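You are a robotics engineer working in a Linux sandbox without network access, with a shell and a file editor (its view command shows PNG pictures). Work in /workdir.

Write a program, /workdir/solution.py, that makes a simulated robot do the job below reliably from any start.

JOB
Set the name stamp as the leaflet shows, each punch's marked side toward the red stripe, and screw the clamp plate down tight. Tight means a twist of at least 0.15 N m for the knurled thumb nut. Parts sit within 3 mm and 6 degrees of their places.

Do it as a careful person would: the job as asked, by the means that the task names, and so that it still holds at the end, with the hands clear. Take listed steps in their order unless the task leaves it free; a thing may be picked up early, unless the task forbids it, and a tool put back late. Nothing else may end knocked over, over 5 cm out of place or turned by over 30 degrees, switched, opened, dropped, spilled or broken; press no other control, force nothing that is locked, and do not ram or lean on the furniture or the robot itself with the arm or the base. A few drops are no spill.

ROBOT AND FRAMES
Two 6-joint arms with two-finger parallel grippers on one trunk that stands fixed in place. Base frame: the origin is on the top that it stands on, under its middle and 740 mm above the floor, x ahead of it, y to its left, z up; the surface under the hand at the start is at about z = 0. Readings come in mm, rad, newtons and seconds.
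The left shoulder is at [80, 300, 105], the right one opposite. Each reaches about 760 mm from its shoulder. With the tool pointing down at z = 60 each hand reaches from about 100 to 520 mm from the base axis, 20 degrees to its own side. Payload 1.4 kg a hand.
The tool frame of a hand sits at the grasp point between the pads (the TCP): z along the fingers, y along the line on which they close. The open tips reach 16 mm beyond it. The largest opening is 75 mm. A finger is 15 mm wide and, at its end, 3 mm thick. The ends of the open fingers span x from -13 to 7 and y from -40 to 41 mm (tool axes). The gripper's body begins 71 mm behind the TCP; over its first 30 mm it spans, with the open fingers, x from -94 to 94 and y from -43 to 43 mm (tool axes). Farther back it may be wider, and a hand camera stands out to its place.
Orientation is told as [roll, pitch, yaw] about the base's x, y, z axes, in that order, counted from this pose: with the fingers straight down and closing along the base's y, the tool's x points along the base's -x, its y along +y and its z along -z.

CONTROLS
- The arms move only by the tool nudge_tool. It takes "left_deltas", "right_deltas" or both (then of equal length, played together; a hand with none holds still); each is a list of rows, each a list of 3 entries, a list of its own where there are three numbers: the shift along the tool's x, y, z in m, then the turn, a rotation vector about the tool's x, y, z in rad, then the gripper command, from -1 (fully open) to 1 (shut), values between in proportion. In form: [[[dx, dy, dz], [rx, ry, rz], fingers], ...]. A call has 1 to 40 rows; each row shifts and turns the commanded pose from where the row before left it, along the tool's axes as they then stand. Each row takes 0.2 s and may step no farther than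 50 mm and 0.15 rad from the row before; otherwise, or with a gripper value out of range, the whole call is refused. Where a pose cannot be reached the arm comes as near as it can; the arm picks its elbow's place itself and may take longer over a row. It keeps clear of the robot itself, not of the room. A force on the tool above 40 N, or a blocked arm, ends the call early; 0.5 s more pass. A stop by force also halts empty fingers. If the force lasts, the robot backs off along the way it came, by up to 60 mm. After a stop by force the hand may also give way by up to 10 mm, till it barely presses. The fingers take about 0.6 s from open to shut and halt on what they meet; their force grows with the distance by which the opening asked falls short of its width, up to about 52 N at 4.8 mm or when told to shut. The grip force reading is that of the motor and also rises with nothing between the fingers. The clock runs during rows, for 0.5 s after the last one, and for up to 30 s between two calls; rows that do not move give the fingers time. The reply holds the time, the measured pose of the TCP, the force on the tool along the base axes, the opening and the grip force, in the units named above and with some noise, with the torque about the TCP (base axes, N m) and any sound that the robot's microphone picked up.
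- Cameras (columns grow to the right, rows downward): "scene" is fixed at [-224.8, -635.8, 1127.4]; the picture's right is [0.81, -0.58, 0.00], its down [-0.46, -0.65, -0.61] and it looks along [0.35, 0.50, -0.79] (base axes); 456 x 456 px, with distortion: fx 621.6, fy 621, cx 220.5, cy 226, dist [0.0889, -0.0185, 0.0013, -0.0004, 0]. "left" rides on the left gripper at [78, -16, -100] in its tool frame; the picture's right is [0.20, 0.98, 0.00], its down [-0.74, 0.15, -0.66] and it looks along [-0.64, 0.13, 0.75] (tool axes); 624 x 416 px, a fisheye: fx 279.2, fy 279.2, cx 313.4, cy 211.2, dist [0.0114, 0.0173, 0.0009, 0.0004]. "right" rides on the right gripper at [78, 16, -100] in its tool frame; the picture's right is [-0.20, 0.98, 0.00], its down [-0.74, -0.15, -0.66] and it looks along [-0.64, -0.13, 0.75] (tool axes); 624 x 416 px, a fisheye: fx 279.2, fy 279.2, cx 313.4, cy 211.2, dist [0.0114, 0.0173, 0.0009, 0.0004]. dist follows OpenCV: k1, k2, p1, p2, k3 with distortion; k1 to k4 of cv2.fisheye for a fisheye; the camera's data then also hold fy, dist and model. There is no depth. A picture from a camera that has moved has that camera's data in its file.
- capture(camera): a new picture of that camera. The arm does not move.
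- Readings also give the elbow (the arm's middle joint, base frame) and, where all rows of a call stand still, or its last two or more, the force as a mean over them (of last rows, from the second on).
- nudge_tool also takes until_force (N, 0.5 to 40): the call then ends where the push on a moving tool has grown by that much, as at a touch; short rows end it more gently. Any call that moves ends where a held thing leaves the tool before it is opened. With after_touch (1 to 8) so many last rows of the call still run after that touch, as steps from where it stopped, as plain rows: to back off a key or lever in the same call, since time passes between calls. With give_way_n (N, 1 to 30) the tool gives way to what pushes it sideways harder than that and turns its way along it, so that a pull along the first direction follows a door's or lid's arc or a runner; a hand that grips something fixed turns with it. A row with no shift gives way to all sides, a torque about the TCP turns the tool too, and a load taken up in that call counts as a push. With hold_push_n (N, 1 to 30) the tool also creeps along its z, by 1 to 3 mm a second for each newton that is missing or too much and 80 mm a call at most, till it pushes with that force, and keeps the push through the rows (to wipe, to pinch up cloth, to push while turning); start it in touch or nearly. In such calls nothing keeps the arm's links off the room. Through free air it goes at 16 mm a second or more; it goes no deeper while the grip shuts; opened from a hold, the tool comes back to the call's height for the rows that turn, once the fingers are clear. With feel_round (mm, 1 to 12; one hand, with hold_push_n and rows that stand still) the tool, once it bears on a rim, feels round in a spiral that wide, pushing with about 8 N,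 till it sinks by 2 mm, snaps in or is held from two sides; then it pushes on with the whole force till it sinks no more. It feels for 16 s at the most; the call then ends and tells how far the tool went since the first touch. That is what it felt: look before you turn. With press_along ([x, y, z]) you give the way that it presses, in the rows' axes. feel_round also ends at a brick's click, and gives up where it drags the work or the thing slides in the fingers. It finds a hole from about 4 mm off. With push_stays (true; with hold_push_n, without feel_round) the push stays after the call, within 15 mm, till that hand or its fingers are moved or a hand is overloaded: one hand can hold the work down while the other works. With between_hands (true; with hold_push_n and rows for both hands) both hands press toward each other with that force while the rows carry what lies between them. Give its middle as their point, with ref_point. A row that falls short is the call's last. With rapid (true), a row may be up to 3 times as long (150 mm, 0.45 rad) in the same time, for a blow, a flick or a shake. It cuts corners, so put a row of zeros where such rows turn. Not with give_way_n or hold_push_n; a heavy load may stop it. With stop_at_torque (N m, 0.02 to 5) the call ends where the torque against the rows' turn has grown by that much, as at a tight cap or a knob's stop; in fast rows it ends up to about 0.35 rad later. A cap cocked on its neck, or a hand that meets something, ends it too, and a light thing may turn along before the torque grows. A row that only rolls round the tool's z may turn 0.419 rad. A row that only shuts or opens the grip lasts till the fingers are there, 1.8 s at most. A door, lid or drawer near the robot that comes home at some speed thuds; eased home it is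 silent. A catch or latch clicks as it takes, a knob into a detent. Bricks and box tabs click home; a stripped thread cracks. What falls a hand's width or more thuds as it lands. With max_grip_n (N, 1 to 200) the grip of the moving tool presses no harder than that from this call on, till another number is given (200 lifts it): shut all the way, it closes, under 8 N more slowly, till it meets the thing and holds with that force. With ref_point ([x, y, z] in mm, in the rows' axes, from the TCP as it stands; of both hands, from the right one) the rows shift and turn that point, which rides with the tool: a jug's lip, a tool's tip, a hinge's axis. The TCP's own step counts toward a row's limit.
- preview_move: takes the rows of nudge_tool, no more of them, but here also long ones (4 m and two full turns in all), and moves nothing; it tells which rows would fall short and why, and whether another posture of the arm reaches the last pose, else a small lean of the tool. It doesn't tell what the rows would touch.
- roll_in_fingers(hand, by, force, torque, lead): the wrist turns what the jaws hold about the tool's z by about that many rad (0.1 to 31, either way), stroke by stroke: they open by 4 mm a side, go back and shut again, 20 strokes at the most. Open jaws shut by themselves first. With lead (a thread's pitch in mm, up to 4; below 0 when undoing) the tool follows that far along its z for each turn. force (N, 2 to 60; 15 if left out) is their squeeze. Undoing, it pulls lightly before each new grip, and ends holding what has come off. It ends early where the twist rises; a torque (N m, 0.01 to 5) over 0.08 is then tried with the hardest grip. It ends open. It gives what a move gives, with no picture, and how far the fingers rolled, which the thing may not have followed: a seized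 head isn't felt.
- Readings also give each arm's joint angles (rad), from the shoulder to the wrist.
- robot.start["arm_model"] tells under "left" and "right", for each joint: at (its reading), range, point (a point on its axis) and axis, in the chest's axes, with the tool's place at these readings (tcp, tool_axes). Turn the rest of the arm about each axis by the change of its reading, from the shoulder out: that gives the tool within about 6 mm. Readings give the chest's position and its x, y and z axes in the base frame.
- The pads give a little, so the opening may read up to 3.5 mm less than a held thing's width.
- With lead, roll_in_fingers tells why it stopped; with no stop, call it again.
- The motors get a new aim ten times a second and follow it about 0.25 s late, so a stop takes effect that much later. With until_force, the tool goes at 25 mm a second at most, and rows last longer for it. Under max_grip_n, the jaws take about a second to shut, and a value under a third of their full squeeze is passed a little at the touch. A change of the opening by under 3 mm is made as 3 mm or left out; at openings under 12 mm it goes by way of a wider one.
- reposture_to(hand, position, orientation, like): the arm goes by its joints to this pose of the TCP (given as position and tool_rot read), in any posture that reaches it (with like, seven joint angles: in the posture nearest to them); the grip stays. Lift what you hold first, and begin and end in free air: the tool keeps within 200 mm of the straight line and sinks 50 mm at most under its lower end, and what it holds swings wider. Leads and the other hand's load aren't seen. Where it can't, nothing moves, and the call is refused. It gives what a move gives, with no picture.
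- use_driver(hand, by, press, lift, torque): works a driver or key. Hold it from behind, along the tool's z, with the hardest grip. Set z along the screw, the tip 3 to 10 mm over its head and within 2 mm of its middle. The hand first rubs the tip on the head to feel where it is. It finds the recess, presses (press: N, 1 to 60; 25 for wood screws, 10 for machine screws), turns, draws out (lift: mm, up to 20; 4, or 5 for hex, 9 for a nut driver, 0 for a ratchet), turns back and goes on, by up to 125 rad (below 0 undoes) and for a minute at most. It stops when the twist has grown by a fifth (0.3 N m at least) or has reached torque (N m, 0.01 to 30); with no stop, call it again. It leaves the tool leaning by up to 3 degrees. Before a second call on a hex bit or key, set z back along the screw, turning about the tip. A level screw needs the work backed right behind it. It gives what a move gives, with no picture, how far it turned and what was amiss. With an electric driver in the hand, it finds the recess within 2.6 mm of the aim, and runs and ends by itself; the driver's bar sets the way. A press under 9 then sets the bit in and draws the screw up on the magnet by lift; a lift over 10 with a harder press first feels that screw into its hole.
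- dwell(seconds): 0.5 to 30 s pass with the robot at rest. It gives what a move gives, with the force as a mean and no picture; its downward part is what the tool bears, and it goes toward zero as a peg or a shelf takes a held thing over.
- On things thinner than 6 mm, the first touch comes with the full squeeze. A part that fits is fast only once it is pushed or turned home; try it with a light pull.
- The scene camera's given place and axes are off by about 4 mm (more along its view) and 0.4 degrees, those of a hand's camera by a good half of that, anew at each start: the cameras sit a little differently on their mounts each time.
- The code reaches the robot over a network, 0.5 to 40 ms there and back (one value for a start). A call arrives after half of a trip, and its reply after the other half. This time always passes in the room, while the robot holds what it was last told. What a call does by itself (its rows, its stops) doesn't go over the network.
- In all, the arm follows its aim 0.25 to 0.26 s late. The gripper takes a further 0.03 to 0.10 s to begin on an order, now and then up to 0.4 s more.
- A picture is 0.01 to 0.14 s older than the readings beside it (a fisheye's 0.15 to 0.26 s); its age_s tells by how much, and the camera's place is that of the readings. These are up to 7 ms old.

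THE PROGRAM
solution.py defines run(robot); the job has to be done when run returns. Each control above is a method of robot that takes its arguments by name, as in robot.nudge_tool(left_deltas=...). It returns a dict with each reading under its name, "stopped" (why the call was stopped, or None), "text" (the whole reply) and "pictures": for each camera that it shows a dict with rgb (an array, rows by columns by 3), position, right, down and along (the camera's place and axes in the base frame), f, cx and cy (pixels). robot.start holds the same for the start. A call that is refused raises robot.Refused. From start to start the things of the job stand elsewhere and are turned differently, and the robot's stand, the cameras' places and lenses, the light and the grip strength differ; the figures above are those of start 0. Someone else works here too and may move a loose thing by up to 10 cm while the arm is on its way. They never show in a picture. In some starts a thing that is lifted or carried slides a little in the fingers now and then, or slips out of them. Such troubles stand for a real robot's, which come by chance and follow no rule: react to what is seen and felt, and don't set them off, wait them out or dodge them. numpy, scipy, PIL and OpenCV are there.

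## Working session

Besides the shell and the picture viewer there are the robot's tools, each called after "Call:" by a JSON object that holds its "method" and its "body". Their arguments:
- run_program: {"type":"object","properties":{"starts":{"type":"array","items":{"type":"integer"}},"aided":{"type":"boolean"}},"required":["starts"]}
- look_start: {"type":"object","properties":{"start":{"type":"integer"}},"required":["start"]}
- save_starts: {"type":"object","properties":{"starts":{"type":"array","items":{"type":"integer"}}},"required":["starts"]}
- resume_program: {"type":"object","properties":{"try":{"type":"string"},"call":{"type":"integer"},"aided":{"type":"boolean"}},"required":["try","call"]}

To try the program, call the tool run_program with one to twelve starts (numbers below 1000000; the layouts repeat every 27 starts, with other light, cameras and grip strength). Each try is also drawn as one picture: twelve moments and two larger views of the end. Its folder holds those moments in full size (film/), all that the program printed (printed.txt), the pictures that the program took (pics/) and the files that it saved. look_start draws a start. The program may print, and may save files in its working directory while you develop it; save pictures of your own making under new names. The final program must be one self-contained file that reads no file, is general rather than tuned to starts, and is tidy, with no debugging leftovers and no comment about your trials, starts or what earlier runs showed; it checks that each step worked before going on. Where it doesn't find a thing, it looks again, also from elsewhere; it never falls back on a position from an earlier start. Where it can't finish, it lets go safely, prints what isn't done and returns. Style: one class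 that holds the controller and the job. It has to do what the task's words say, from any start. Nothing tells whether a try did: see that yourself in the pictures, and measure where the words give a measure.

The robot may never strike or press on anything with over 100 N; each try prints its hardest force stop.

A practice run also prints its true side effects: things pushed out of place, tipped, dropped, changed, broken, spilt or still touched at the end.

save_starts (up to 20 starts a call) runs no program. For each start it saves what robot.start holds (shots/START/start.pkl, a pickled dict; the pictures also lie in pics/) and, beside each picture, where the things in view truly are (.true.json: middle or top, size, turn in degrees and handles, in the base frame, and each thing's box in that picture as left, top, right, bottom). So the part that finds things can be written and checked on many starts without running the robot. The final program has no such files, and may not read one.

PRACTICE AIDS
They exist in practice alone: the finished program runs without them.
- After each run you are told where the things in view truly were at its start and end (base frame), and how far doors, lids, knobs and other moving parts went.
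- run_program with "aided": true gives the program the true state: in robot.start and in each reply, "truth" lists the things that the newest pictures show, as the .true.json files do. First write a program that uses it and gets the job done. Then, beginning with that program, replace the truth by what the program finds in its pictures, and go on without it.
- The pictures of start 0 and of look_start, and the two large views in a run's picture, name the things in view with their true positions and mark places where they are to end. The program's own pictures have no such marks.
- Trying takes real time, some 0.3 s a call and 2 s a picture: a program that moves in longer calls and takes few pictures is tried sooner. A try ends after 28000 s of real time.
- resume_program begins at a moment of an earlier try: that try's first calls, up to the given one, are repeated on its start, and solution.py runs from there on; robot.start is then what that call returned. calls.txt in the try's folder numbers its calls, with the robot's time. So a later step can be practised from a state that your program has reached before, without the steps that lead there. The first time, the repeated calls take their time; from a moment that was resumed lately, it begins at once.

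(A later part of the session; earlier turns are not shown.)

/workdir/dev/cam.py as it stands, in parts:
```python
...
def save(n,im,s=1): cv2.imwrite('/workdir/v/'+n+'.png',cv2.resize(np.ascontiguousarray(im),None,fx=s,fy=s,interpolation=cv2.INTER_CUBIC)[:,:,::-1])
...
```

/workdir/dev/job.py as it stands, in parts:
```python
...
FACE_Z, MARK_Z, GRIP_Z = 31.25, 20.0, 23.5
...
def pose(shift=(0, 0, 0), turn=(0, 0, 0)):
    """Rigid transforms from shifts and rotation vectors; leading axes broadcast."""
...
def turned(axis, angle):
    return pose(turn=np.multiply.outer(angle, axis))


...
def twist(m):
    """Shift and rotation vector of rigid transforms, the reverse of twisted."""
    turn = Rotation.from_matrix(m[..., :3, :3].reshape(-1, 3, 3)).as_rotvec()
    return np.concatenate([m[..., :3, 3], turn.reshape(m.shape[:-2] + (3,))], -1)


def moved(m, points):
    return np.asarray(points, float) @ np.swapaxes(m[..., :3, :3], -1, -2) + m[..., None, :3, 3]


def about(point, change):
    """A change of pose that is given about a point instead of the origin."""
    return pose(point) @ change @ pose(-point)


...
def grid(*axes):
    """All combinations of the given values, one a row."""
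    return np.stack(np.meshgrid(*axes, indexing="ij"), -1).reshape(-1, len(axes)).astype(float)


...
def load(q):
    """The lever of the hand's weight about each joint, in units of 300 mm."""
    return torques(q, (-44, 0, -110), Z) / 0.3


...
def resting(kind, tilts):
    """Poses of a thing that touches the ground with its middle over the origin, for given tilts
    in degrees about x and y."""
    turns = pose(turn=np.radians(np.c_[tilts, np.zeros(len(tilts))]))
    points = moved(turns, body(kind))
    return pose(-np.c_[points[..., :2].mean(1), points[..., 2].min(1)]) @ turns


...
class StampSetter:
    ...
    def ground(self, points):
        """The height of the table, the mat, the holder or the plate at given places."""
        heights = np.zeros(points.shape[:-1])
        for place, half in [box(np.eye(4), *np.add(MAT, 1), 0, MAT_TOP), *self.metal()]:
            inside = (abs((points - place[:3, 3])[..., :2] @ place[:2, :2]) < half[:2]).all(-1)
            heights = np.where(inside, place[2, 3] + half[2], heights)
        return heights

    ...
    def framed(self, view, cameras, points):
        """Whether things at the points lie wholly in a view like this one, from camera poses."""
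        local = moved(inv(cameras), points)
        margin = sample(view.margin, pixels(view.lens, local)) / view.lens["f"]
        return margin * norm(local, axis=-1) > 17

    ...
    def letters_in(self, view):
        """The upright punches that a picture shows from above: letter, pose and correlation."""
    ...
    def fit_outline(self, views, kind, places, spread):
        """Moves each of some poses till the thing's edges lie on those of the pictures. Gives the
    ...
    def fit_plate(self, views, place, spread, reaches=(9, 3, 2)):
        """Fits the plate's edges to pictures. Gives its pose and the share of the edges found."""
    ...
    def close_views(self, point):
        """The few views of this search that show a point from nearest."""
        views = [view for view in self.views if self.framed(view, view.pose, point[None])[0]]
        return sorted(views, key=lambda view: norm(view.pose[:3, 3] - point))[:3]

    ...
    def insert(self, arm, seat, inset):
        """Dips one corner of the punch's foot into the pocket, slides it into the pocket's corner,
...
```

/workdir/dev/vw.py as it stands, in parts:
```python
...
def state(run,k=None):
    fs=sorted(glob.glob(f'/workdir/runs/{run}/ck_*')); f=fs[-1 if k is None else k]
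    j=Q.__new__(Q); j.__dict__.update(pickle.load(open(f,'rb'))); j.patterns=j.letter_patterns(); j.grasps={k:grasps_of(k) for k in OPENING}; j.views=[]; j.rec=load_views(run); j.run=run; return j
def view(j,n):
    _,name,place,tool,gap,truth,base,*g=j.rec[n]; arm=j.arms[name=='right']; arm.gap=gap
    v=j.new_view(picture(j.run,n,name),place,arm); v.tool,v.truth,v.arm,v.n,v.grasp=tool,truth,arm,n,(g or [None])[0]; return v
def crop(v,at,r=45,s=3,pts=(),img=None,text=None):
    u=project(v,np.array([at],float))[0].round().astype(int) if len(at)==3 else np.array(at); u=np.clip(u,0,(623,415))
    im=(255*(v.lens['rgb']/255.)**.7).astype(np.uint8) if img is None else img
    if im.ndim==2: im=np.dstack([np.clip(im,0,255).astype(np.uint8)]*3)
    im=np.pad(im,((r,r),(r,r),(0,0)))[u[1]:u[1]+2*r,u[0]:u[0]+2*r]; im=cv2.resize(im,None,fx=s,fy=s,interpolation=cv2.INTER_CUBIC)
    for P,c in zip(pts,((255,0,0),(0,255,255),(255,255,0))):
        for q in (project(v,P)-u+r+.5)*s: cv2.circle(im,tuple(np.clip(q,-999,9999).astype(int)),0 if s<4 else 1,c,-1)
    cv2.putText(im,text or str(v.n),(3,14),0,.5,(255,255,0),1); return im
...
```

View /workdir/v/a.png

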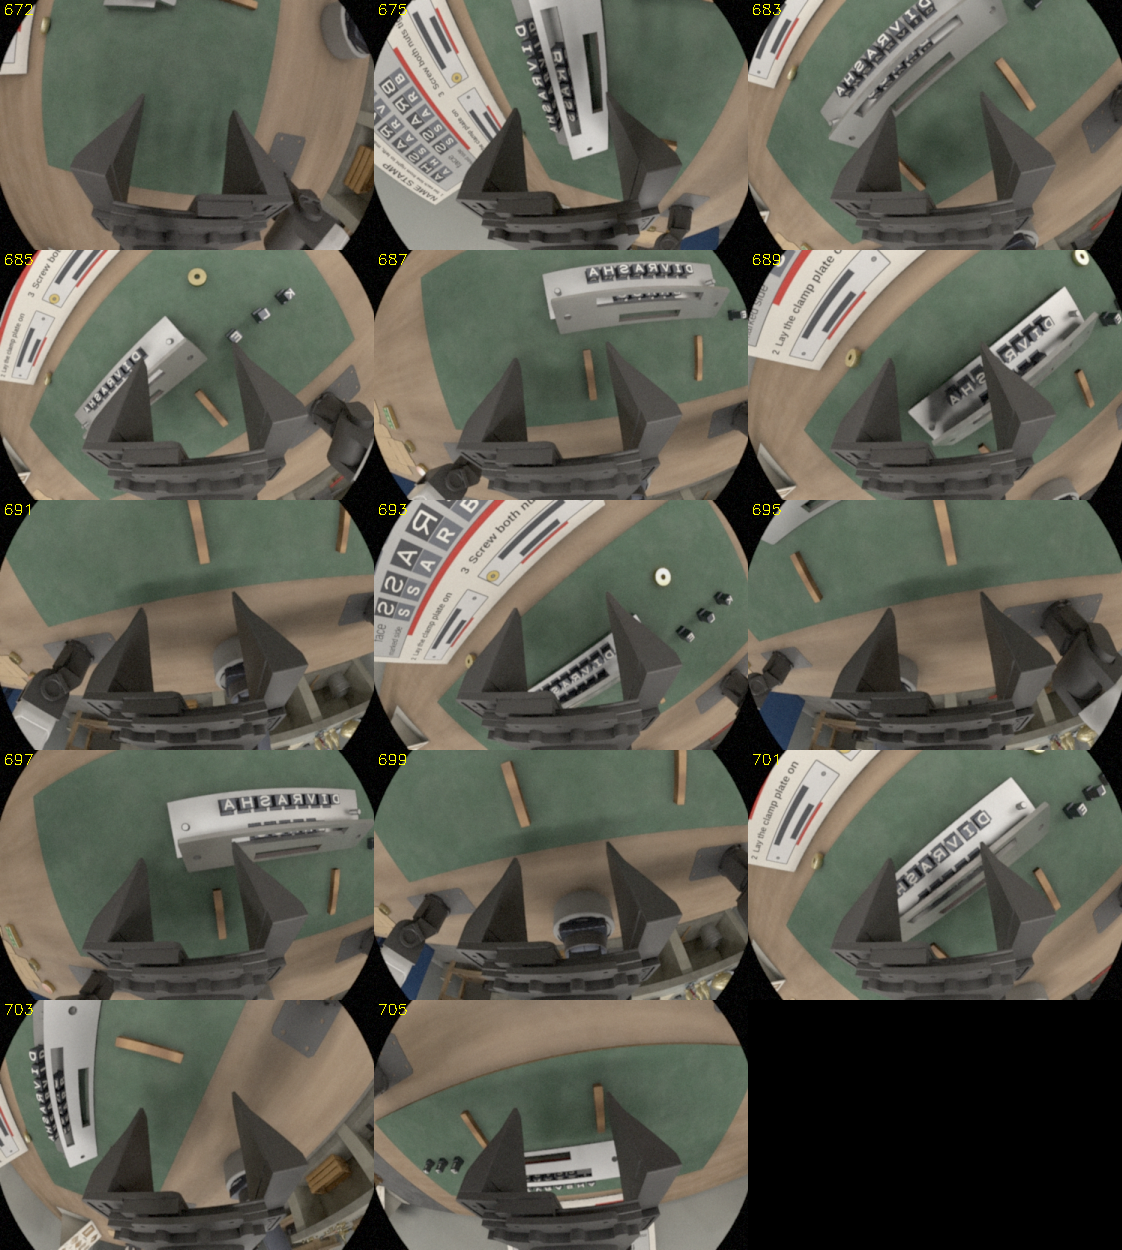

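```bash
cd /workdir && cat > dev/t_pl.py <<'EOF'
import sys; sys.path.insert(0,'dev')
from vw import *
j=state('031_start125',-3)
j.views=[view(j,n) for n in j.rec if 683<=n<=705]
for v in j.views: v.sure=True
print([t for t in j.views[0].truth if 'plate' in str(t.get('name'))] if j.views[0].truth else None)
rough=pose((2.5,-7,33))
views=j.close_views(rough[:3,3]); print([v.n for v in views])
res=[]
for x,h,tilt in grid((-10,0,10),(25,33,41),(-1.1,-.9,-.7,-.5)):
    place=pose((x,-7,h))@turned(Y,tilt)
    place,_=j.fit_plate(views,place,(6,6,6,.15,.08,.05),(18,10,5))
    place,m=j.fit_plate(views,place,(2,2,2,.05,.02,.02),(5,3,2))
    print(x,h,tilt,twist(place)*[1,1,1,57,57,57],round(m,2))
EOF
python3 dev/t_pl.py
```

```text
[{'name': 'clamp plate', 'centre': [294.0, -56.0, 32.0], 'size': [254.0, 56.0, 6.0], 'yaw': -90.0, 'tilt': 48, 'foot_top_z': [9.0, 54.0]}]
[683, 701, 697]
-10.0 25.0 -1.1 [ -2.4   -2.    26.75  -4.51 -60.87   2.28] 0.2
-10.0 25.0 -0.9 [ -2.34  -2.25  27.01  -4.15 -60.77   2.03] 0.21
-10.0 25.0 -0.7 [ -2.2   -6.94  27.16  -0.07 -59.89   0.3 ] 0.2
-10.0 25.0 -0.5 [ -9.78 -20.09  18.5    8.9  -35.72   1.82] 0.11
-10.0 33.0 -1.1 [ -2.35  -2.21  27.05  -4.22 -60.78   2.07] 0.21
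-10.0 33.0 -0.9 [ -2.41  -3.04  27.55  -3.35 -60.58   1.68] 0.21
-10.0 33.0 -0.7 [ -1.71 -14.2   25.84   5.12 -58.71  -2.01] 0.19
-10.0 33.0 -0.5 [ -9.38   0.    26.84  -2.98 -25.09  -3.42] 0.11
-10.0 41.0 -1.1 [ -2.41  -2.8   27.67  -3.55 -60.6    1.76] 0.21
-10.0 41.0 -0.9 [ -2.34  -5.39  27.37  -1.78 -60.32   1.05] 0.2
-10.0 41.0 -0.7 [ -0.97 -20.86  25.66  10.76 -57.1   -4.8 ] 0.2
-10.0 41.0 -0.5 [ -9.57  -0.01  26.77  -2.78 -24.95  -3.53] 0.12
0.0 25.0 -1.1 [ -0.66 -20.68  24.96  11.39 -56.68  -5.17] 0.21
0.0 25.0 -0.9 [ -2.18  -6.5   27.09  -0.66 -60.12   0.53] 0.19
0.0 25.0 -0.7 [  3.16  -6.    40.93  -1.02 -35.99   0.46] 0.29
0.0 25.0 -0.5 [  3.16  -6.57  40.95  -0.81 -36.01   0.41] 0.28
0.0 33.0 -1.1 [ -0.61 -20.97  25.41  11.54 -56.53  -5.28] 0.21
0.0 33.0 -0.9 [  1.19  -6.6   31.     0.06 -47.44   0.24] 0.63
0.0 33.0 -0.7 [  3.16  -5.95  40.98  -0.99 -35.98   0.45] 0.29
0.0 33.0 -0.5 [  3.17  -6.59  40.96  -0.8  -36.01   0.41] 0.28
0.0 41.0 -1.1 [  0.36  -2.99  32.88  -0.81 -61.67  -2.96] 0.18
0.0 41.0 -0.9 [  3.28  -3.67  40.61  -0.95 -35.94   0.38] 0.28
0.0 41.0 -0.7 [  3.15  -5.92  41.01  -0.97 -35.97   0.45] 0.29
0.0 41.0 -0.5 [  3.17  -6.58  40.98  -0.81 -35.99   0.41] 0.28
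10.0 25.0 -1.1 [ 13.16   2.25  33.91   0.13 -59.54   0.11] 0.2
10.0 25.0 -0.9 [ 13.79  -3.36  31.54   4.42 -58.68  -0.83] 0.21
10.0 25.0 -0.7 [  3.18  -6.2   40.97  -0.93 -36.03   0.42] 0.29
10.0 25.0 -0.5 [  3.18  -6.67  40.92  -0.79 -36.06   0.39] 0.28
10.0 33.0 -1.1 [ 12.18 -10.51  37.93   3.72 -60.78  -0.77] 0.21
10.0 33.0 -0.9 [ 12.81  -4.47  35.49   1.16 -59.61  -0.15] 0.23
10.0 33.0 -0.7 [  3.17  -6.09  40.98  -0.96 -36.     0.43] 0.29
10.0 33.0 -0.5 [  3.17  -6.59  40.96  -0.8  -36.01   0.41] 0.28
10.0 41.0 -1.1 [ 11.04 -17.44  41.76   5.55 -61.67  -1.1 ] 0.18
10.0 41.0 -0.9 [ 12.47  -7.96  36.72   2.44 -60.4   -0.36] 0.2
10.0 41.0 -0.7 [  3.24  -7.13  40.89  -0.6  -36.26   0.27] 0.28
10.0 41.0 -0.5 [ 14.48  -2.35  42.18  -1.23 -33.3   -5.79] 0.13
```

```bash
cd /workdir && awk '$1>=490 && $1<=830' runs/031_start114/log.txt | cut -c1-230 | head -150
```

```text
492 921    put [ 0.58 -0.22 -0.95]
494 924   plan A [ -83. -232.] 5.0 direct right 25.0 0.0
497 931    measure letter A [-0.84 -0.8   0.    0.    0.    0.56] 0.97
499 935    at grasp [ 0.56 -0.   -0.97  0.41  0.08  0.14]
500 936    holds 11.1 [ 0.06  0.21 -0.62  0.3   0.08  0.14]
502 941   !! stopped in row 11 (right hand): the held thing left the tool; the commanded pose is now the measured one
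502 941 TROUBLE punch 3 of line 2 stopped in row 11 (right hand): the held thing left the tool; the commanded pose is now the measured one
502 941 == punch 3 of line 2 real 1079 cpu 91 MB 353
515 963 strays punch []
515 963 strays nut [([217.0, 197.0], 16)]
515 963 things S(-9,204) K(-19,-276) L(-19,-228) E(-19,-180) S(133,74) nut(47,235) nut(109,-133) A(4,-8)
515 963   plan A [ 4. -8.] 4.9 direct left 20.0 3.0
519 975    measure letter A [-2.96 -1.13  0.    0.    0.    1.28] 0.51
519 975    measure outline punch A [-17.8    2.81   0.     0.     0.   -12.23] 0.24
519 975 TROUBLE punch 3 of line 2 the punch is no longer where it was seen
519 975 == punch 3 of line 2 real 1112 cpu 94 MB 353
527 985 strays punch []
527 985 strays nut []
527 985 things S(-9,204) K(-19,-276) L(-19,-228) E(-19,-180) S(133,74) nut(47,235) nut(109,-133)
561 1049 strays punch []
561 1049 strays nut []
561 1049 things S(-9,204) K(-19,-276) L(-19,-228) E(-19,-180) S(133,74) nut(47,235) nut(109,-133) A(5,-8)
561 1049   plan A [ 5. -8.] 12.9 direct left 0
565 1060    measure letter A [ 5.57  7.2   0.    0.    0.   -6.6 ] 0.52
565 1060    measure outline punch A [7.98 9.04 0.   0.   0.   3.93] 0.16
565 1060 TROUBLE punch 3 of line 2 the punch is no longer where it was seen
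565 1060 == punch 3 of line 2 real 1207 cpu 102 MB 358
573 1071 strays punch []
573 1071 strays nut [([246.0, -240.0], 37)]
573 1071 things S(-9,204) K(-19,-276) L(-19,-228) E(-19,-180) S(133,74) nut(47,235) nut(109,-133)
609 1143 strays punch []
609 1143 strays nut []
609 1143 things S(-9,204) K(-19,-276) L(-19,-228) E(-19,-180) S(133,74) nut(47,235) nut(109,-133) A(5,-8)
609 1143   plan A [ 5. -8.] 12.3 direct left 0
612 1152    measure letter A [-4.08 -3.81  0.    0.    0.    8.3 ] 0.53
612 1152    measure outline punch A [ -8.17   0.1    0.     0.     0.   -26.67] 0.19
612 1152 TROUBLE punch 3 of line 2 the punch is no longer where it was seen
612 1152 == punch 3 of line 2 real 1303 cpu 110 MB 358
620 1162 strays punch []
620 1162 strays nut [([238.0, -236.0], 123)]
620 1162 things S(-9,204) K(-19,-276) L(-19,-228) E(-19,-180) S(133,74) nut(47,235) nut(109,-133)
656 1234 strays punch []
656 1234 strays nut []
656 1234 things S(-9,204) K(-19,-276) L(-19,-228) E(-19,-180) S(133,74) nut(47,235) nut(109,-133) A(5,-8)
656 1234   plan A [ 5. -8.] 14.2 direct left 0
659 1240    measure letter A [-5.59 -3.53  0.    0.    0.   10.3 ] 0.47
659 1240    measure outline punch A [ -7.63   3.38   0.     0.     0.   -16.2 ] 0.19
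659 1240 TROUBLE punch 3 of line 2 the punch is no longer where it was seen
659 1240 == punch 3 of line 2 real 1425 cpu 119 MB 358
667 1250 strays punch []
667 1250 strays nut [([238.0, -235.0], 123)]
667 1250 things S(-9,204) K(-19,-276) L(-19,-228) E(-19,-180) S(133,74) nut(47,235) nut(109,-133)
703 1323 strays punch []
703 1323 strays nut []
703 1323 things S(-9,204) K(-19,-276) L(-19,-228) E(-19,-180) S(133,74) nut(47,235) nut(109,-133) A(5,-8)
703 1323   plan A [ 5. -8.] 12.0 direct left 20.0 1.5
706 1331    measure letter A [-2.65 -3.46  0.    0.    0.    4.59] 0.39
706 1331    measure outline punch A [ -8.29  -0.82   0.     0.     0.   -17.42] 0.2
706 1331 TROUBLE punch 3 of line 2 the punch is no longer where it was seen
706 1331 == punch 3 of line 2 real 1539 cpu 127 MB 358
714 1341 strays punch []
714 1341 strays nut [([238.0, -235.0], 113)]
714 1341 things S(-9,204) K(-19,-276) L(-19,-228) E(-19,-180) S(133,74) nut(47,235) nut(109,-133)
750 1415 strays punch []
750 1415 strays nut []
750 1415 things S(-9,204) K(-19,-276) L(-19,-228) E(-19,-180) S(133,74) nut(47,235) nut(109,-133) A(5,-8)
750 1415   plan A [ 5. -8.] 13.3 direct right 0
754 1424    measure letter A [ 3.07 -0.33  0.    0.    0.   15.93] 0.71
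756 1430    at grasp [ 0.15 -0.38 -1.23  0.1   0.24 -0.12]
757 1431    holds 11.1 [ -1.79 -10.07  -2.89   2.42  -0.04  -1.22]
763 1439    over [3.17 2.89 2.29] [  9.73 -12.03  -0.2 ]
764 1441    dipped [3.08 3.1  0.25] [  9.92 -11.81   0.05]
765 1443    cornered [ 1.43  1.07 -0.23] [ 10.39 -12.02  -0.21]
766 1446    upright [-4.09 -5.57  1.19] [-0.52  0.78  0.55]
766 1446    down [-4.09 -5.57  1.19] [-0.52  0.78  0.55]
770 1452    over [3.35 4.   2.57] [ 10.02 -12.28  -0.04]
771 1453    dipped [3.4  4.05 0.68] [  9.93 -12.1    0.21]
772 1456    cornered [-0.04 -0.27  0.85] [ 10.13 -11.75   0.01]
773 1459    upright [-4.72 -5.11  1.73] [-0.56  1.1   0.63]
773 1459    down [-4.72 -5.11  1.73] [-0.56  1.1   0.63]
778 1466    over [2.01 1.89 2.59] [  9.87 -12.11   0.05]
779 1467    dipped [2.1  1.79 1.11] [  9.89 -11.8    0.37]
780 1469    cornered [0.61 0.15 0.38] [ 10.25 -11.91  -0.24]
781 1472    upright [-4.83 -4.82  1.74] [-0.41  1.03  0.61]
781 1472    down [-4.83 -4.82  1.74] [-0.41  1.03  0.61]
785 1478    over [3.19 5.28 2.34] [  9.96 -12.03   0.05]
786 1480    dipped [ 3.38  5.1  -0.05] [  9.95 -11.97   0.05]
787 1482    cornered [-0.1  -0.22  0.3 ] [ 10.15 -11.75  -0.31]
788 1485    upright [-4.64 -5.25  0.68] [-0.66  0.99  0.46]
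788 1485    down [-4.64 -5.25  0.68] [-0.66  0.99  0.46]
788 1485 TROUBLE punch 3 of line 2 the punch does not go into its pocket
788 1485 == punch 3 of line 2 real 1722 cpu 137 MB 358
794 1495    put [-0.75  0.14  0.63]
795 1496   !! right hand out of reach, approached as far as the arm can: row 1 (row 1: the arm can't take that pose from this posture; short by 0.0 mm and 0.052 rad)
801 1506 strays punch []
801 1506 strays nut []
801 1506 things S(-9,204) K(-19,-276) L(-19,-228) E(-19,-180) S(133,74) nut(47,235) nut(109,-133) A(119,14)
801 1506   plan A [119.  14.] 15.0 direct right 0
804 1511    measure letter A [0.06 0.07 0.   0.   0.   0.99] 0.94
806 1515    at grasp [ 0.15 -0.36  0.01  0.03 -0.08  0.32]
807 1516    holds 11.1 [ 0.08 -0.63  0.16  0.15 -0.2   0.32]
812 1525    over [3.2  3.8  3.12] [ 10.04 -11.82  -0.18]
813 1527    dipped [ 3.41  3.22 -1.55] [ 10.11 -11.98  -0.13]
814 1528    cornered [-0.14 -1.13 -3.01] [  9.73 -11.88  -0.07]
815 1532    upright [ 0.1  -1.27 -6.24] [-0.27 -0.08  0.44]
816 1533    down [ -0.02  -0.93 -10.87] [-0.27  0.15  0.02]
818 1536 == punch 4 of line 2 real 1791 cpu 139 MB 367
818 1536   plan S [ -9. 204.] 20.8 left 5.0 0.0 -> [-32. 168.] [0. 0. 1.] 1 1
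818 1536   plan S [133.  74.] 21.5 left 15.0 0.0 -> [108. 120.] [0. 0. 1.] 1 1
824 1546    measure letter S [-0.09  0.1   0.    0.    0.    0.01] 0.98
826 1550    at grasp [ 0.56 -0.59  0.5  -0.05 -0.17  0.1 ]
827 1551    holds 14.1 [ 0.45 -0.75  1.06 -0.05  0.06  0.11]
```

```bash
cd /workdir && awk '$1>=85 && $1<=165' runs/031_start125/log.txt | cut -c1-230; echo; awk '$1>=485 && $1<=520' runs/031_start112/log.txt | cut -c1-230
```

```text
91 179    over [2.44 3.76 4.88] [ 10.04 -11.95   0.08]
92 181    dipped [ 2.92  2.6  -2.71] [  9.67 -12.15   0.16]
93 182    cornered [-0.59 -0.09 -3.55] [  9.89 -11.9   -0.24]
94 186    upright [-0.81 -0.79 -5.88] [-0.06  0.08 -0.11]
95 187    down [ -0.27  -0.78 -12.02] [-0.21 -0.12  0.01]
97 190 == punch 2 of line 1 real 261 cpu 24 MB 357
97 190   plan I [100. 139.] 4.2 direct right 20.0 0.0
100 194    measure letter I [-0.39  0.13  0.    0.    0.   -1.06] 0.97
102 198    at grasp [ 0.54 -0.45  0.69  0.02  0.2   0.11]
103 199    holds 11.0 [-0.54  0.56 -1.87 -0.36 -0.43  0.07]
109 209    over [3.03 2.25 2.95] [  9.74 -11.85  -0.19]
110 211    dipped [ 3.95  3.36 -3.44] [  9.73 -12.08  -0.04]
111 213    cornered [-3.54 -2.4  -3.64] [  9.45 -11.57   0.02]
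112 216    upright [-3.22 -5.45 -4.25] [-1.21  0.6   0.17]
112 216    down [-3.22 -5.45 -4.25] [-1.21  0.6   0.17]
116 222    over [3.12 4.47 3.12] [  9.67 -11.94  -0.07]
117 224    dipped [ 3.29  4.93 -3.23] [ 10.03 -11.88   0.19]
118 225    cornered [-2.35 -1.51 -3.49] [  9.58 -11.75   0.16]
119 228    upright [-2.64 -4.73 -3.97] [-0.91  0.31  0.58]
120 230    down [-2.63 -4.05 -4.2 ] [-0.97  0.44 -0.53]
124 236    over [2.23 3.08 4.26] [  9.99 -11.92   0.09]
125 238    dipped [ 1.6   2.43 -2.39] [  9.72 -11.78   0.06]
126 240    cornered [-3.03 -2.48 -3.94] [  9.53 -11.54   0.1 ]
127 243    upright [-4.03 -4.39 -4.08] [-1.16  0.74  0.37]
127 243    down [-4.03 -4.39 -4.08] [-1.16  0.74  0.37]
132 250    over [2.52 5.98 4.04] [ 10.   -11.85  -0.09]
133 252    dipped [ 3.41  5.27 -2.42] [  9.89 -11.85  -0.06]
134 254    cornered [-1.93 -1.13 -3.79] [  9.67 -11.43   0.29]
135 257    upright [-3.09 -4.66 -4.16] [-0.98  0.45  0.6 ]
135 257    down [-3.09 -4.66 -4.16] [-0.98  0.45  0.6 ]
135 257 TROUBLE punch 2 of line 1 the punch does not go into its pocket
135 257 == punch 2 of line 1 real 382 cpu 27 MB 357
141 270    put [-0.48  0.12 -0.6 ]
145 274 strays punch []
145 274 strays nut [([160.0, 143.0], 210)]
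145 274   mark H [  89.88 -253.12] 1 0.21329676 0.43
145 274 things R(-143,263) V(-141,-5) E(-19,-180) K(-20,-276) A(-146,-261) S(-106,-311) L(-19,-228) S(101,99) R(-16,153) A(151,-41) H(90,-253) B(151,-194) S(94,-139) A(136,296) nut(76,-196) I(106,-84)
147 277   mark I [106.23 -83.73] -1 0.07551547 0.41
147 277   plan I [106. -84.] 4.5 direct right 10.0 0.0
150 280    measure letter I [0.21 0.07 0.   0.   0.   0.01] 0.98
153 285    at grasp [-0.75 -0.2   1.4   0.01  0.27 -0.01]
154 286    holds 11.0 [-0.69 -0.32  1.39  0.01  0.27 -0.01]
161 298    over [3.54 2.31 1.96] [  9.76 -12.23   0.24]
162 300    dipped [ 2.95  3.02 -2.57] [  9.73 -11.72  -0.04]
163 302    cornered [ 0.99  0.05 -3.34] [ 10.   -12.18  -0.08]
164 305    upright [ 1.41  0.06 -4.51] [ 0.07 -0.55 -0.12]
165 306    down [  1.74  -0.34 -12.97] [-0.18 -0.42  0.25]

490 919    put [-3.88 -0.15 -0.4 ]
492 922   plan S [ -88. -172.] 5.4 direct right 30.0 0.0
495 927    measure letter S [-0.   -1.42  0.    0.    0.   -3.21] 0.68
495 927 TROUBLE punch 5 of line 2 the punch is no longer where it was seen
495 927 == punch 5 of line 2 real 1050 cpu 64 MB 352
503 937 strays punch []
503 937 strays nut []
503 937 things K(-19,-276) L(-19,-228) E(-19,-180) nut(144,-64) nut(153,-147) S(-88,-171)
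507 942   mark S [ -88.48 -170.63] 1 0.30473727 0.49
507 942   plan S [ -88. -171.] 6.9 direct right 30.0 0.0
510 945    measure letter S [0.17 0.07 0.   0.   0.   0.04] 0.97
514 951    at grasp [0.03 0.02 0.25 0.11 0.08 0.24]
515 952    holds 11.3 [0.14 0.15 0.3  0.13 0.08 0.49]
520 961    over [3.2  4.1  3.12] [  9.87 -12.19  -0.12]
```

```bash
cd /workdir && cat > dev/t_a.py <<'EOF'
import sys; sys.path.insert(0,'dev')
from vw import *
j=state('031_start114',-1)
ns=[n for n in j.rec if 503<=n<=566]
vs=[view(j,n) for n in ns]
for v in vs:
    for t in v.truth or []:
        if 'punch' in t['name']:
            c=moved(j.base,[t['centre']])[0]
            if abs(c[0])<25 and abs(c[1]+8)<14: print(v.n,t,c)
vs=[v for v in vs if j.framed(v,v.pose,np.array([[4,-8,40.]]))[0]]
cam.save('a',cam.grid([crop(v,(2,-8,40),45,3) for v in vs[:16]],4))
EOF
python3 dev/t_a.py | head -8
```

```text
506 {'name': 'letter punch', 'centre': [360.0, 31.0, 31.0], 'size': [15.0, 18.0, 31.0], 'yaw': -90.0, 'tilt': 0, 'foot_top_z': [15.0, 46.0]} [ 20. -17.  31.]
506 {'name': 'letter punch', 'centre': [356.0, 47.0, 42.0], 'size': [15.0, 18.0, 31.0], 'yaw': -89.0, 'tilt': 30, 'foot_top_z': [22.0, 61.0]} [16. -1. 42.]
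508 {'name': 'letter punch', 'centre': [360.0, 31.0, 31.0], 'size': [15.0, 18.0, 31.0], 'yaw': -90.0, 'tilt': 0, 'foot_top_z': [15.0, 46.0]} [ 20. -17.  31.]
508 {'name': 'letter punch', 'centre': [356.0, 47.0, 42.0], 'size': [15.0, 18.0, 31.0], 'yaw': -89.0, 'tilt': 30, 'foot_top_z': [22.0, 61.0]} [16. -1. 42.]
510 {'name': 'letter punch', 'centre': [360.0, 31.0, 31.0], 'size': [15.0, 18.0, 31.0], 'yaw': -90.0, 'tilt': 0, 'foot_top_z': [15.0, 46.0]} [ 20. -17.  31.]
510 {'name': 'letter punch', 'centre': [356.0, 47.0, 42.0], 'size': [15.0, 18.0, 31.0], 'yaw': -89.0, 'tilt': 30, 'foot_top_z': [22.0, 61.0]} [16. -1. 42.]
512 {'name': 'letter punch', 'centre': [360.0, 31.0, 31.0], 'size': [15.0, 18.0, 31.0], 'yaw': -90.0, 'tilt': 0, 'foot_top_z': [15.0, 46.0]} [ 20. -17.  31.]
512 {'name': 'letter punch', 'centre': [356.0, 47.0, 42.0], 'size': [15.0, 18.0, 31.0], 'yaw': -89.0, 'tilt': 30, 'foot_top_z': [22.0, 61.0]} [16. -1. 42.]Exception ignored on flushing sys.stdout:
BrokenPipeError: [Errno 32] Broken pipe
```

View /workdir/v/a.png

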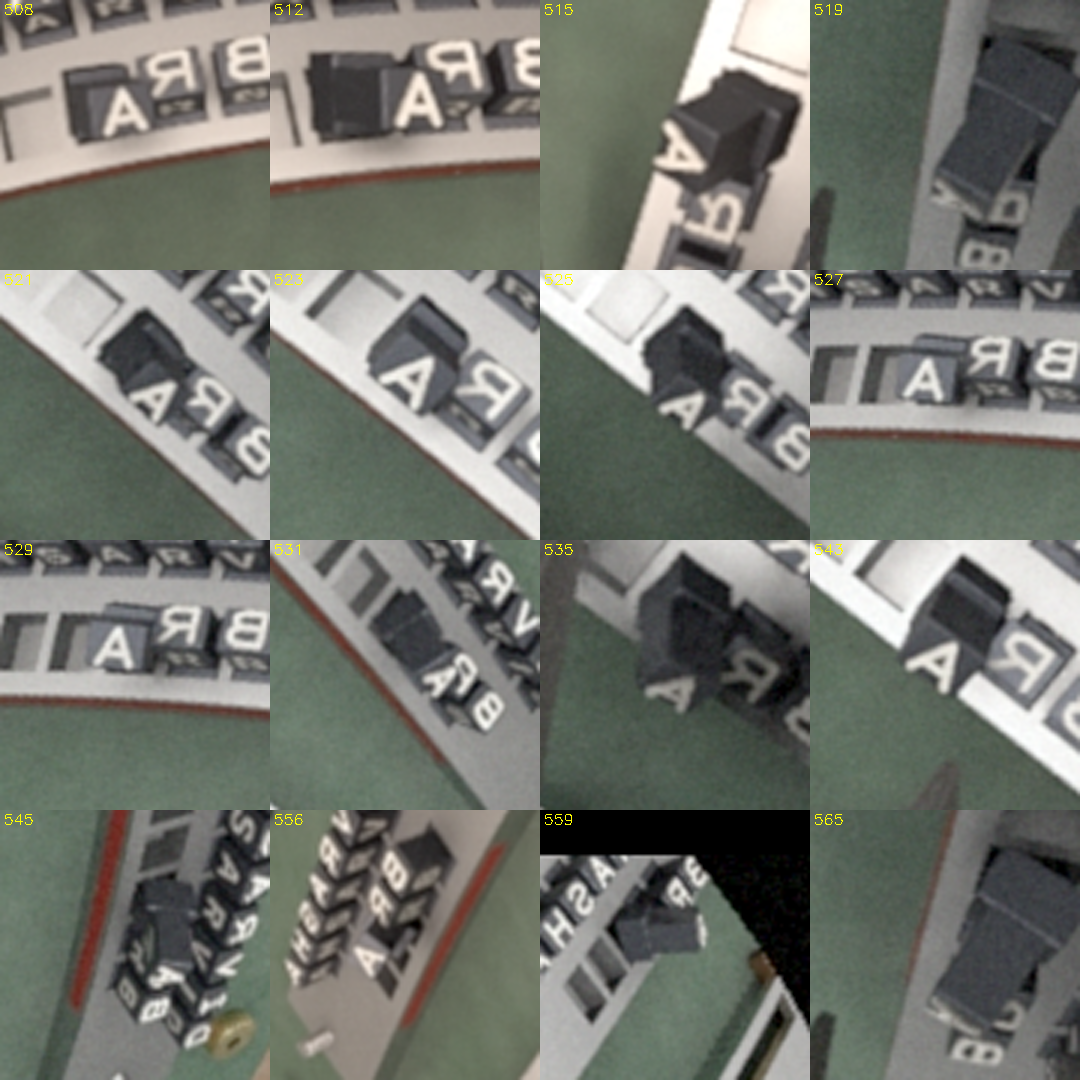

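```bash
cd /workdir && ls runs/031_start114/ck_* | sed -n 10,24p; cat > dev/t_a.py <<'EOF'
import sys; sys.path.insert(0,'dev')
from vw import *
import glob
fs=sorted(glob.glob('/workdir/runs/031_start114/ck_*'))
k=[i for i,f in enumerate(fs) if f.endswith('_519.pkl')][0]
j=state('031_start114',k)
print([(t.letter,t.seat) for t in j.things])
for lo,hi in ((503,515),(520,527),(528,561),(566,573),(574,609)):
    j.views=[view(j,n) for n in j.rec if lo<=n<=hi]
    reads=[(v.n,l,p[:3,3],round(m,2)) for v in j.views for l,p,m in j.letters_in(v) if norm(p[:2,3]-(10,-4))<30]
    print(lo,hi,reads)
    point=np.array([4,-8,42.])
    views=j.close_views(point); print([v.n for v in views])
    for tilts in ([(0,0),(0,90),(99,0),(180,0)],[(0,0),(0,90),(99,0),(180,0),(30,0),(0,30)]):
        kind='punch'
        grounds = np.unique(j.ground(point + grid((-12, 12), (-12, 12), 0)))
        turns = turned(Z, np.radians(range(0, 360, 20)))[:, None] @ resting(kind, tilts)
        starts = (pose(grid(*point[:2], grounds))[:, None, None] @ turns).reshape(-1, 4, 4)
        places, matches = j.fit_outline(views, kind, starts, (4, 4, 0, 0, 0, 0.15))
        p2, m2 = j.fit_outline(views, kind, places, (2, 2, 2, 0.2, 0.2, 0.2))
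        mid=lambda p: moved(p,[15.5*Z])[0]
        print('  ',len(tilts),mid(places[0]),places[0][:3,2],round(matches[0],2),'| free',mid(p2[0]),p2[0][:3,2],round(m2[0],2))
    if reads:
        v,(l,p,m)=[(v,r) for v in j.views for r in j.letters_in(v) if norm(r[1][:2,3]-(10,-4))<30][0]
        face=p[:3,3]+FACE_Z*Z
        ray=(face-v.pose[:3,3]); ray/=abs(ray[2])
        tl=np.radians(grid(range(-40,41,20),range(-40,41,20),0))
        starts=(pose(np.outer((0,6),ray))[:,None]@about(face,pose(turn=tl))@p).reshape(-1,4,4)
        p2,m2=j.fit_outline(views,'punch',starts,(2,2,2,.15,.15,.1))
        print('   pivot',mid(p2[0]),p2[0][:3,2],round(m2[0],2),'upright',j.fit_outline(views,'punch',np.tile(p,(16,1,1)),(2,2,0,0,0,.05))[1][0])
EOF
python3 dev/t_a.py
```

```text
runs/031_start114/ck_09_326.pkl
runs/031_start114/ck_10_391.pkl
runs/031_start114/ck_11_425.pkl
runs/031_start114/ck_12_444.pkl
runs/031_start114/ck_13_479.pkl
runs/031_start114/ck_14_502.pkl
runs/031_start114/ck_15_519.pkl
runs/031_start114/ck_16_565.pkl
runs/031_start114/ck_17_612.pkl
runs/031_start114/ck_18_659.pkl
runs/031_start114/ck_19_706.pkl
runs/031_start114/ck_20_788.pkl
runs/031_start114/ck_21_818.pkl
runs/031_start114/ck_22_853.pkl
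runs/031_start114/ck_23_890.pkl
[('I', (0, 1)), ('S', None), ('V', (0, 2)), ('K', None), ('R', (1, 1)), ('L', None), ('E', None), ('S', (0, 5)), ('B', (1, 0)), ('H', (0, 6)), ('S', None), ('A', (0, 4)), (None, None), (None, None), ('R', (0, 3)), ('A', (0, 7)), ('D', (0, 0))]
503 515 [(508, 'A', array([ 3.88, -7.77, 27.5 ]), np.float64(0.98))]
[515, 512, 508]
   4 [12.64 -1.27 24.7 ] [0. 0. 1.] 0.3 | free [13.12  2.68 18.66] [-0.08  0.19 -0.98] 0.31
   6 [14.86  1.12 24.7 ] [0. 0. 1.] 0.33 | free [13.56  1.15 26.09] [-0.22 -0.01  0.98] 0.4
   pivot [10.8  -2.48 43.45] [-0.41 -0.25  0.88] 0.41 upright 0.19871763501023784
520 527 [(527, 'A', array([ 3.99, -8.76, 27.5 ]), np.float64(0.97))]
[523, 521, 525]
   4 [14.86  0.99 23.7 ] [ 0. -0. -1.] 0.29 | free [12.34  0.02 22.58] [ 0.1   0.01 -0.99] 0.34
   6 [14.75  1.19 23.7 ] [-0.  0. -1.] 0.29 | free [15.16 -0.83 20.18] [-0.01 -0.09 -1.  ] 0.36
   pivot [10.86 -2.44 42.9 ] [-0.38 -0.22  0.9 ] 0.4 upright 0.16887691575818378
528 561 [(529, 'A', array([ 3.94, -9.08, 27.5 ]), np.float64(0.97)), (535, 'A', array([ 5.82, -6.72, 27.5 ]), np.float64(0.87)), (543, 'A', array([ 5.4, -7.9, 27.5]), np.float64(0.95))]
[543, 535, 529]
   4 [ 13.15 -10.03  35.5 ] [ 0.01  0.99 -0.16] 0.25 | free [ 15.07 -17.47  24.79] [ 0.1  -0.1   0.99] 0.31
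   6 [ 15.35 -19.68  23.7 ] [-0.  0. -1.] 0.35 | free [ 15.35 -19.68  23.7 ] [-0.  0. -1.] 0.35
   pivot [11.01 -2.63 39.19] [-0.38 -0.23  0.9 ] 0.38 upright 0.1491348581879661
566 573 [(573, 'A', array([ 3.97, -8.76, 27.5 ]), np.float64(0.97))]
[569, 567, 571]
   4 [ 3.1   1.15 16.7 ] [1.   0.01 0.  ] 0.28 | free [ 10.7  -18.86  41.49] [ 0.04  0.07 -1.  ] 0.31
   6 [ 13.93 -19.99  23.7 ] [-0. -0. -1.] 0.26 | free [ 13.11 -24.6   23.46] [-0.   -0.09 -1.  ] 0.3
   pivot [11.27 -2.8  40.54] [-0.39 -0.24  0.89] 0.37 upright 0.15838316658326101
574 609 [(587, 'A', array([ 5.46, -7.87, 27.5 ]), np.float64(0.95))]
[587, 575, 607]
   4 [15.82 -1.74 24.7 ] [0. 0. 1.] 0.31 | free [15.42 -7.71 32.83] [0.02 0.99 0.17] 0.35
   6 [15.8  -1.81 24.7 ] [0. 0. 1.] 0.31 | free [15.87 -1.63 25.11] [-0.03 -0.02  1.  ] 0.34
   pivot [11.11 -2.48 41.99] [-0.38 -0.28  0.88] 0.44 upright 0.17672228852816532
```

```bash
cd /workdir && cat > dev/t_h.py <<'EOF'
import sys,glob,pickle,numpy as np
names=set()
for d in sorted(glob.glob('/workdir/runs/0*_start*')):
    try: f=open(d+'/views.pkl','rb')
    except: continue
    seen={}
    while True:
        try: r=pickle.load(f)
        except Exception: break
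        for t in r[5] or []:
            names.add(t['name'])
            if 'holder' in t['name'] or 'leaflet' in t['name']:
                seen.setdefault(t['name'],[]).append((r[0],t['centre'],t.get('yaw')))
    for k,v in seen.items():
        c=np.array([x[1] for x in v]); dd=np.linalg.norm(c-c[0],axis=1)
        if dd.max()>1.5: print(d.split('/')[-1],k,'moved',dd.max().round(1),'at',v[int((dd>1.5).argmax())][0],v[0][2],v[-1][2])
print(names,len(glob.glob('/workdir/runs/0*_start*/views.pkl')))
EOF
python3 dev/t_h.py; grep -h "no longer where" runs/02[6-9]*/log.txt runs/030*/log.txt runs/025*/log.txt | cut -c1-100 | head -40
```

```text
031_start110 stamp holder moved 7.1 at 791 -90.0 -93.0
031_start111 stamp holder moved 10.2 at 715 -90.0 -94.0
{'knurled thumb nut', 'letter punch', 'stamp holder', 'name stamp leaflet', 'spare punch', 'clamp plate', 'green felt board', 'green trinket case', 'brass paperweight'} 92
681 1302 TROUBLE the right nut the nut is no longer where it was seen
140 283 TROUBLE punch 3 of line 1 the punch is no longer where it was seen
460 913 TROUBLE the left nut the nut is no longer where it was seen
124 251 TROUBLE punch 3 of line 1 the punch is no longer where it was seen
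734 1376 TROUBLE the left nut the nut is no longer where it was seen
444 894 TROUBLE the left nut the nut is no longer where it was seen
588 1250 TROUBLE the left nut the nut is no longer where it was seen
559 1130 TROUBLE the left nut the nut is no longer where it was seen
296 530 TROUBLE punch 2 of line 2 the punch is no longer where it was seen
305 545 TROUBLE punch 2 of line 2 the punch is no longer where it was seen
314 560 TROUBLE punch 2 of line 2 the punch is no longer where it was seen
323 575 TROUBLE punch 2 of line 2 the punch is no longer where it was seen
332 588 TROUBLE punch 2 of line 2 the punch is no longer where it was seen
341 603 TROUBLE punch 2 of line 2 the punch is no longer where it was seen
350 615 TROUBLE punch 2 of line 2 the punch is no longer where it was seen
359 630 TROUBLE punch 2 of line 2 the punch is no longer where it was seen
```

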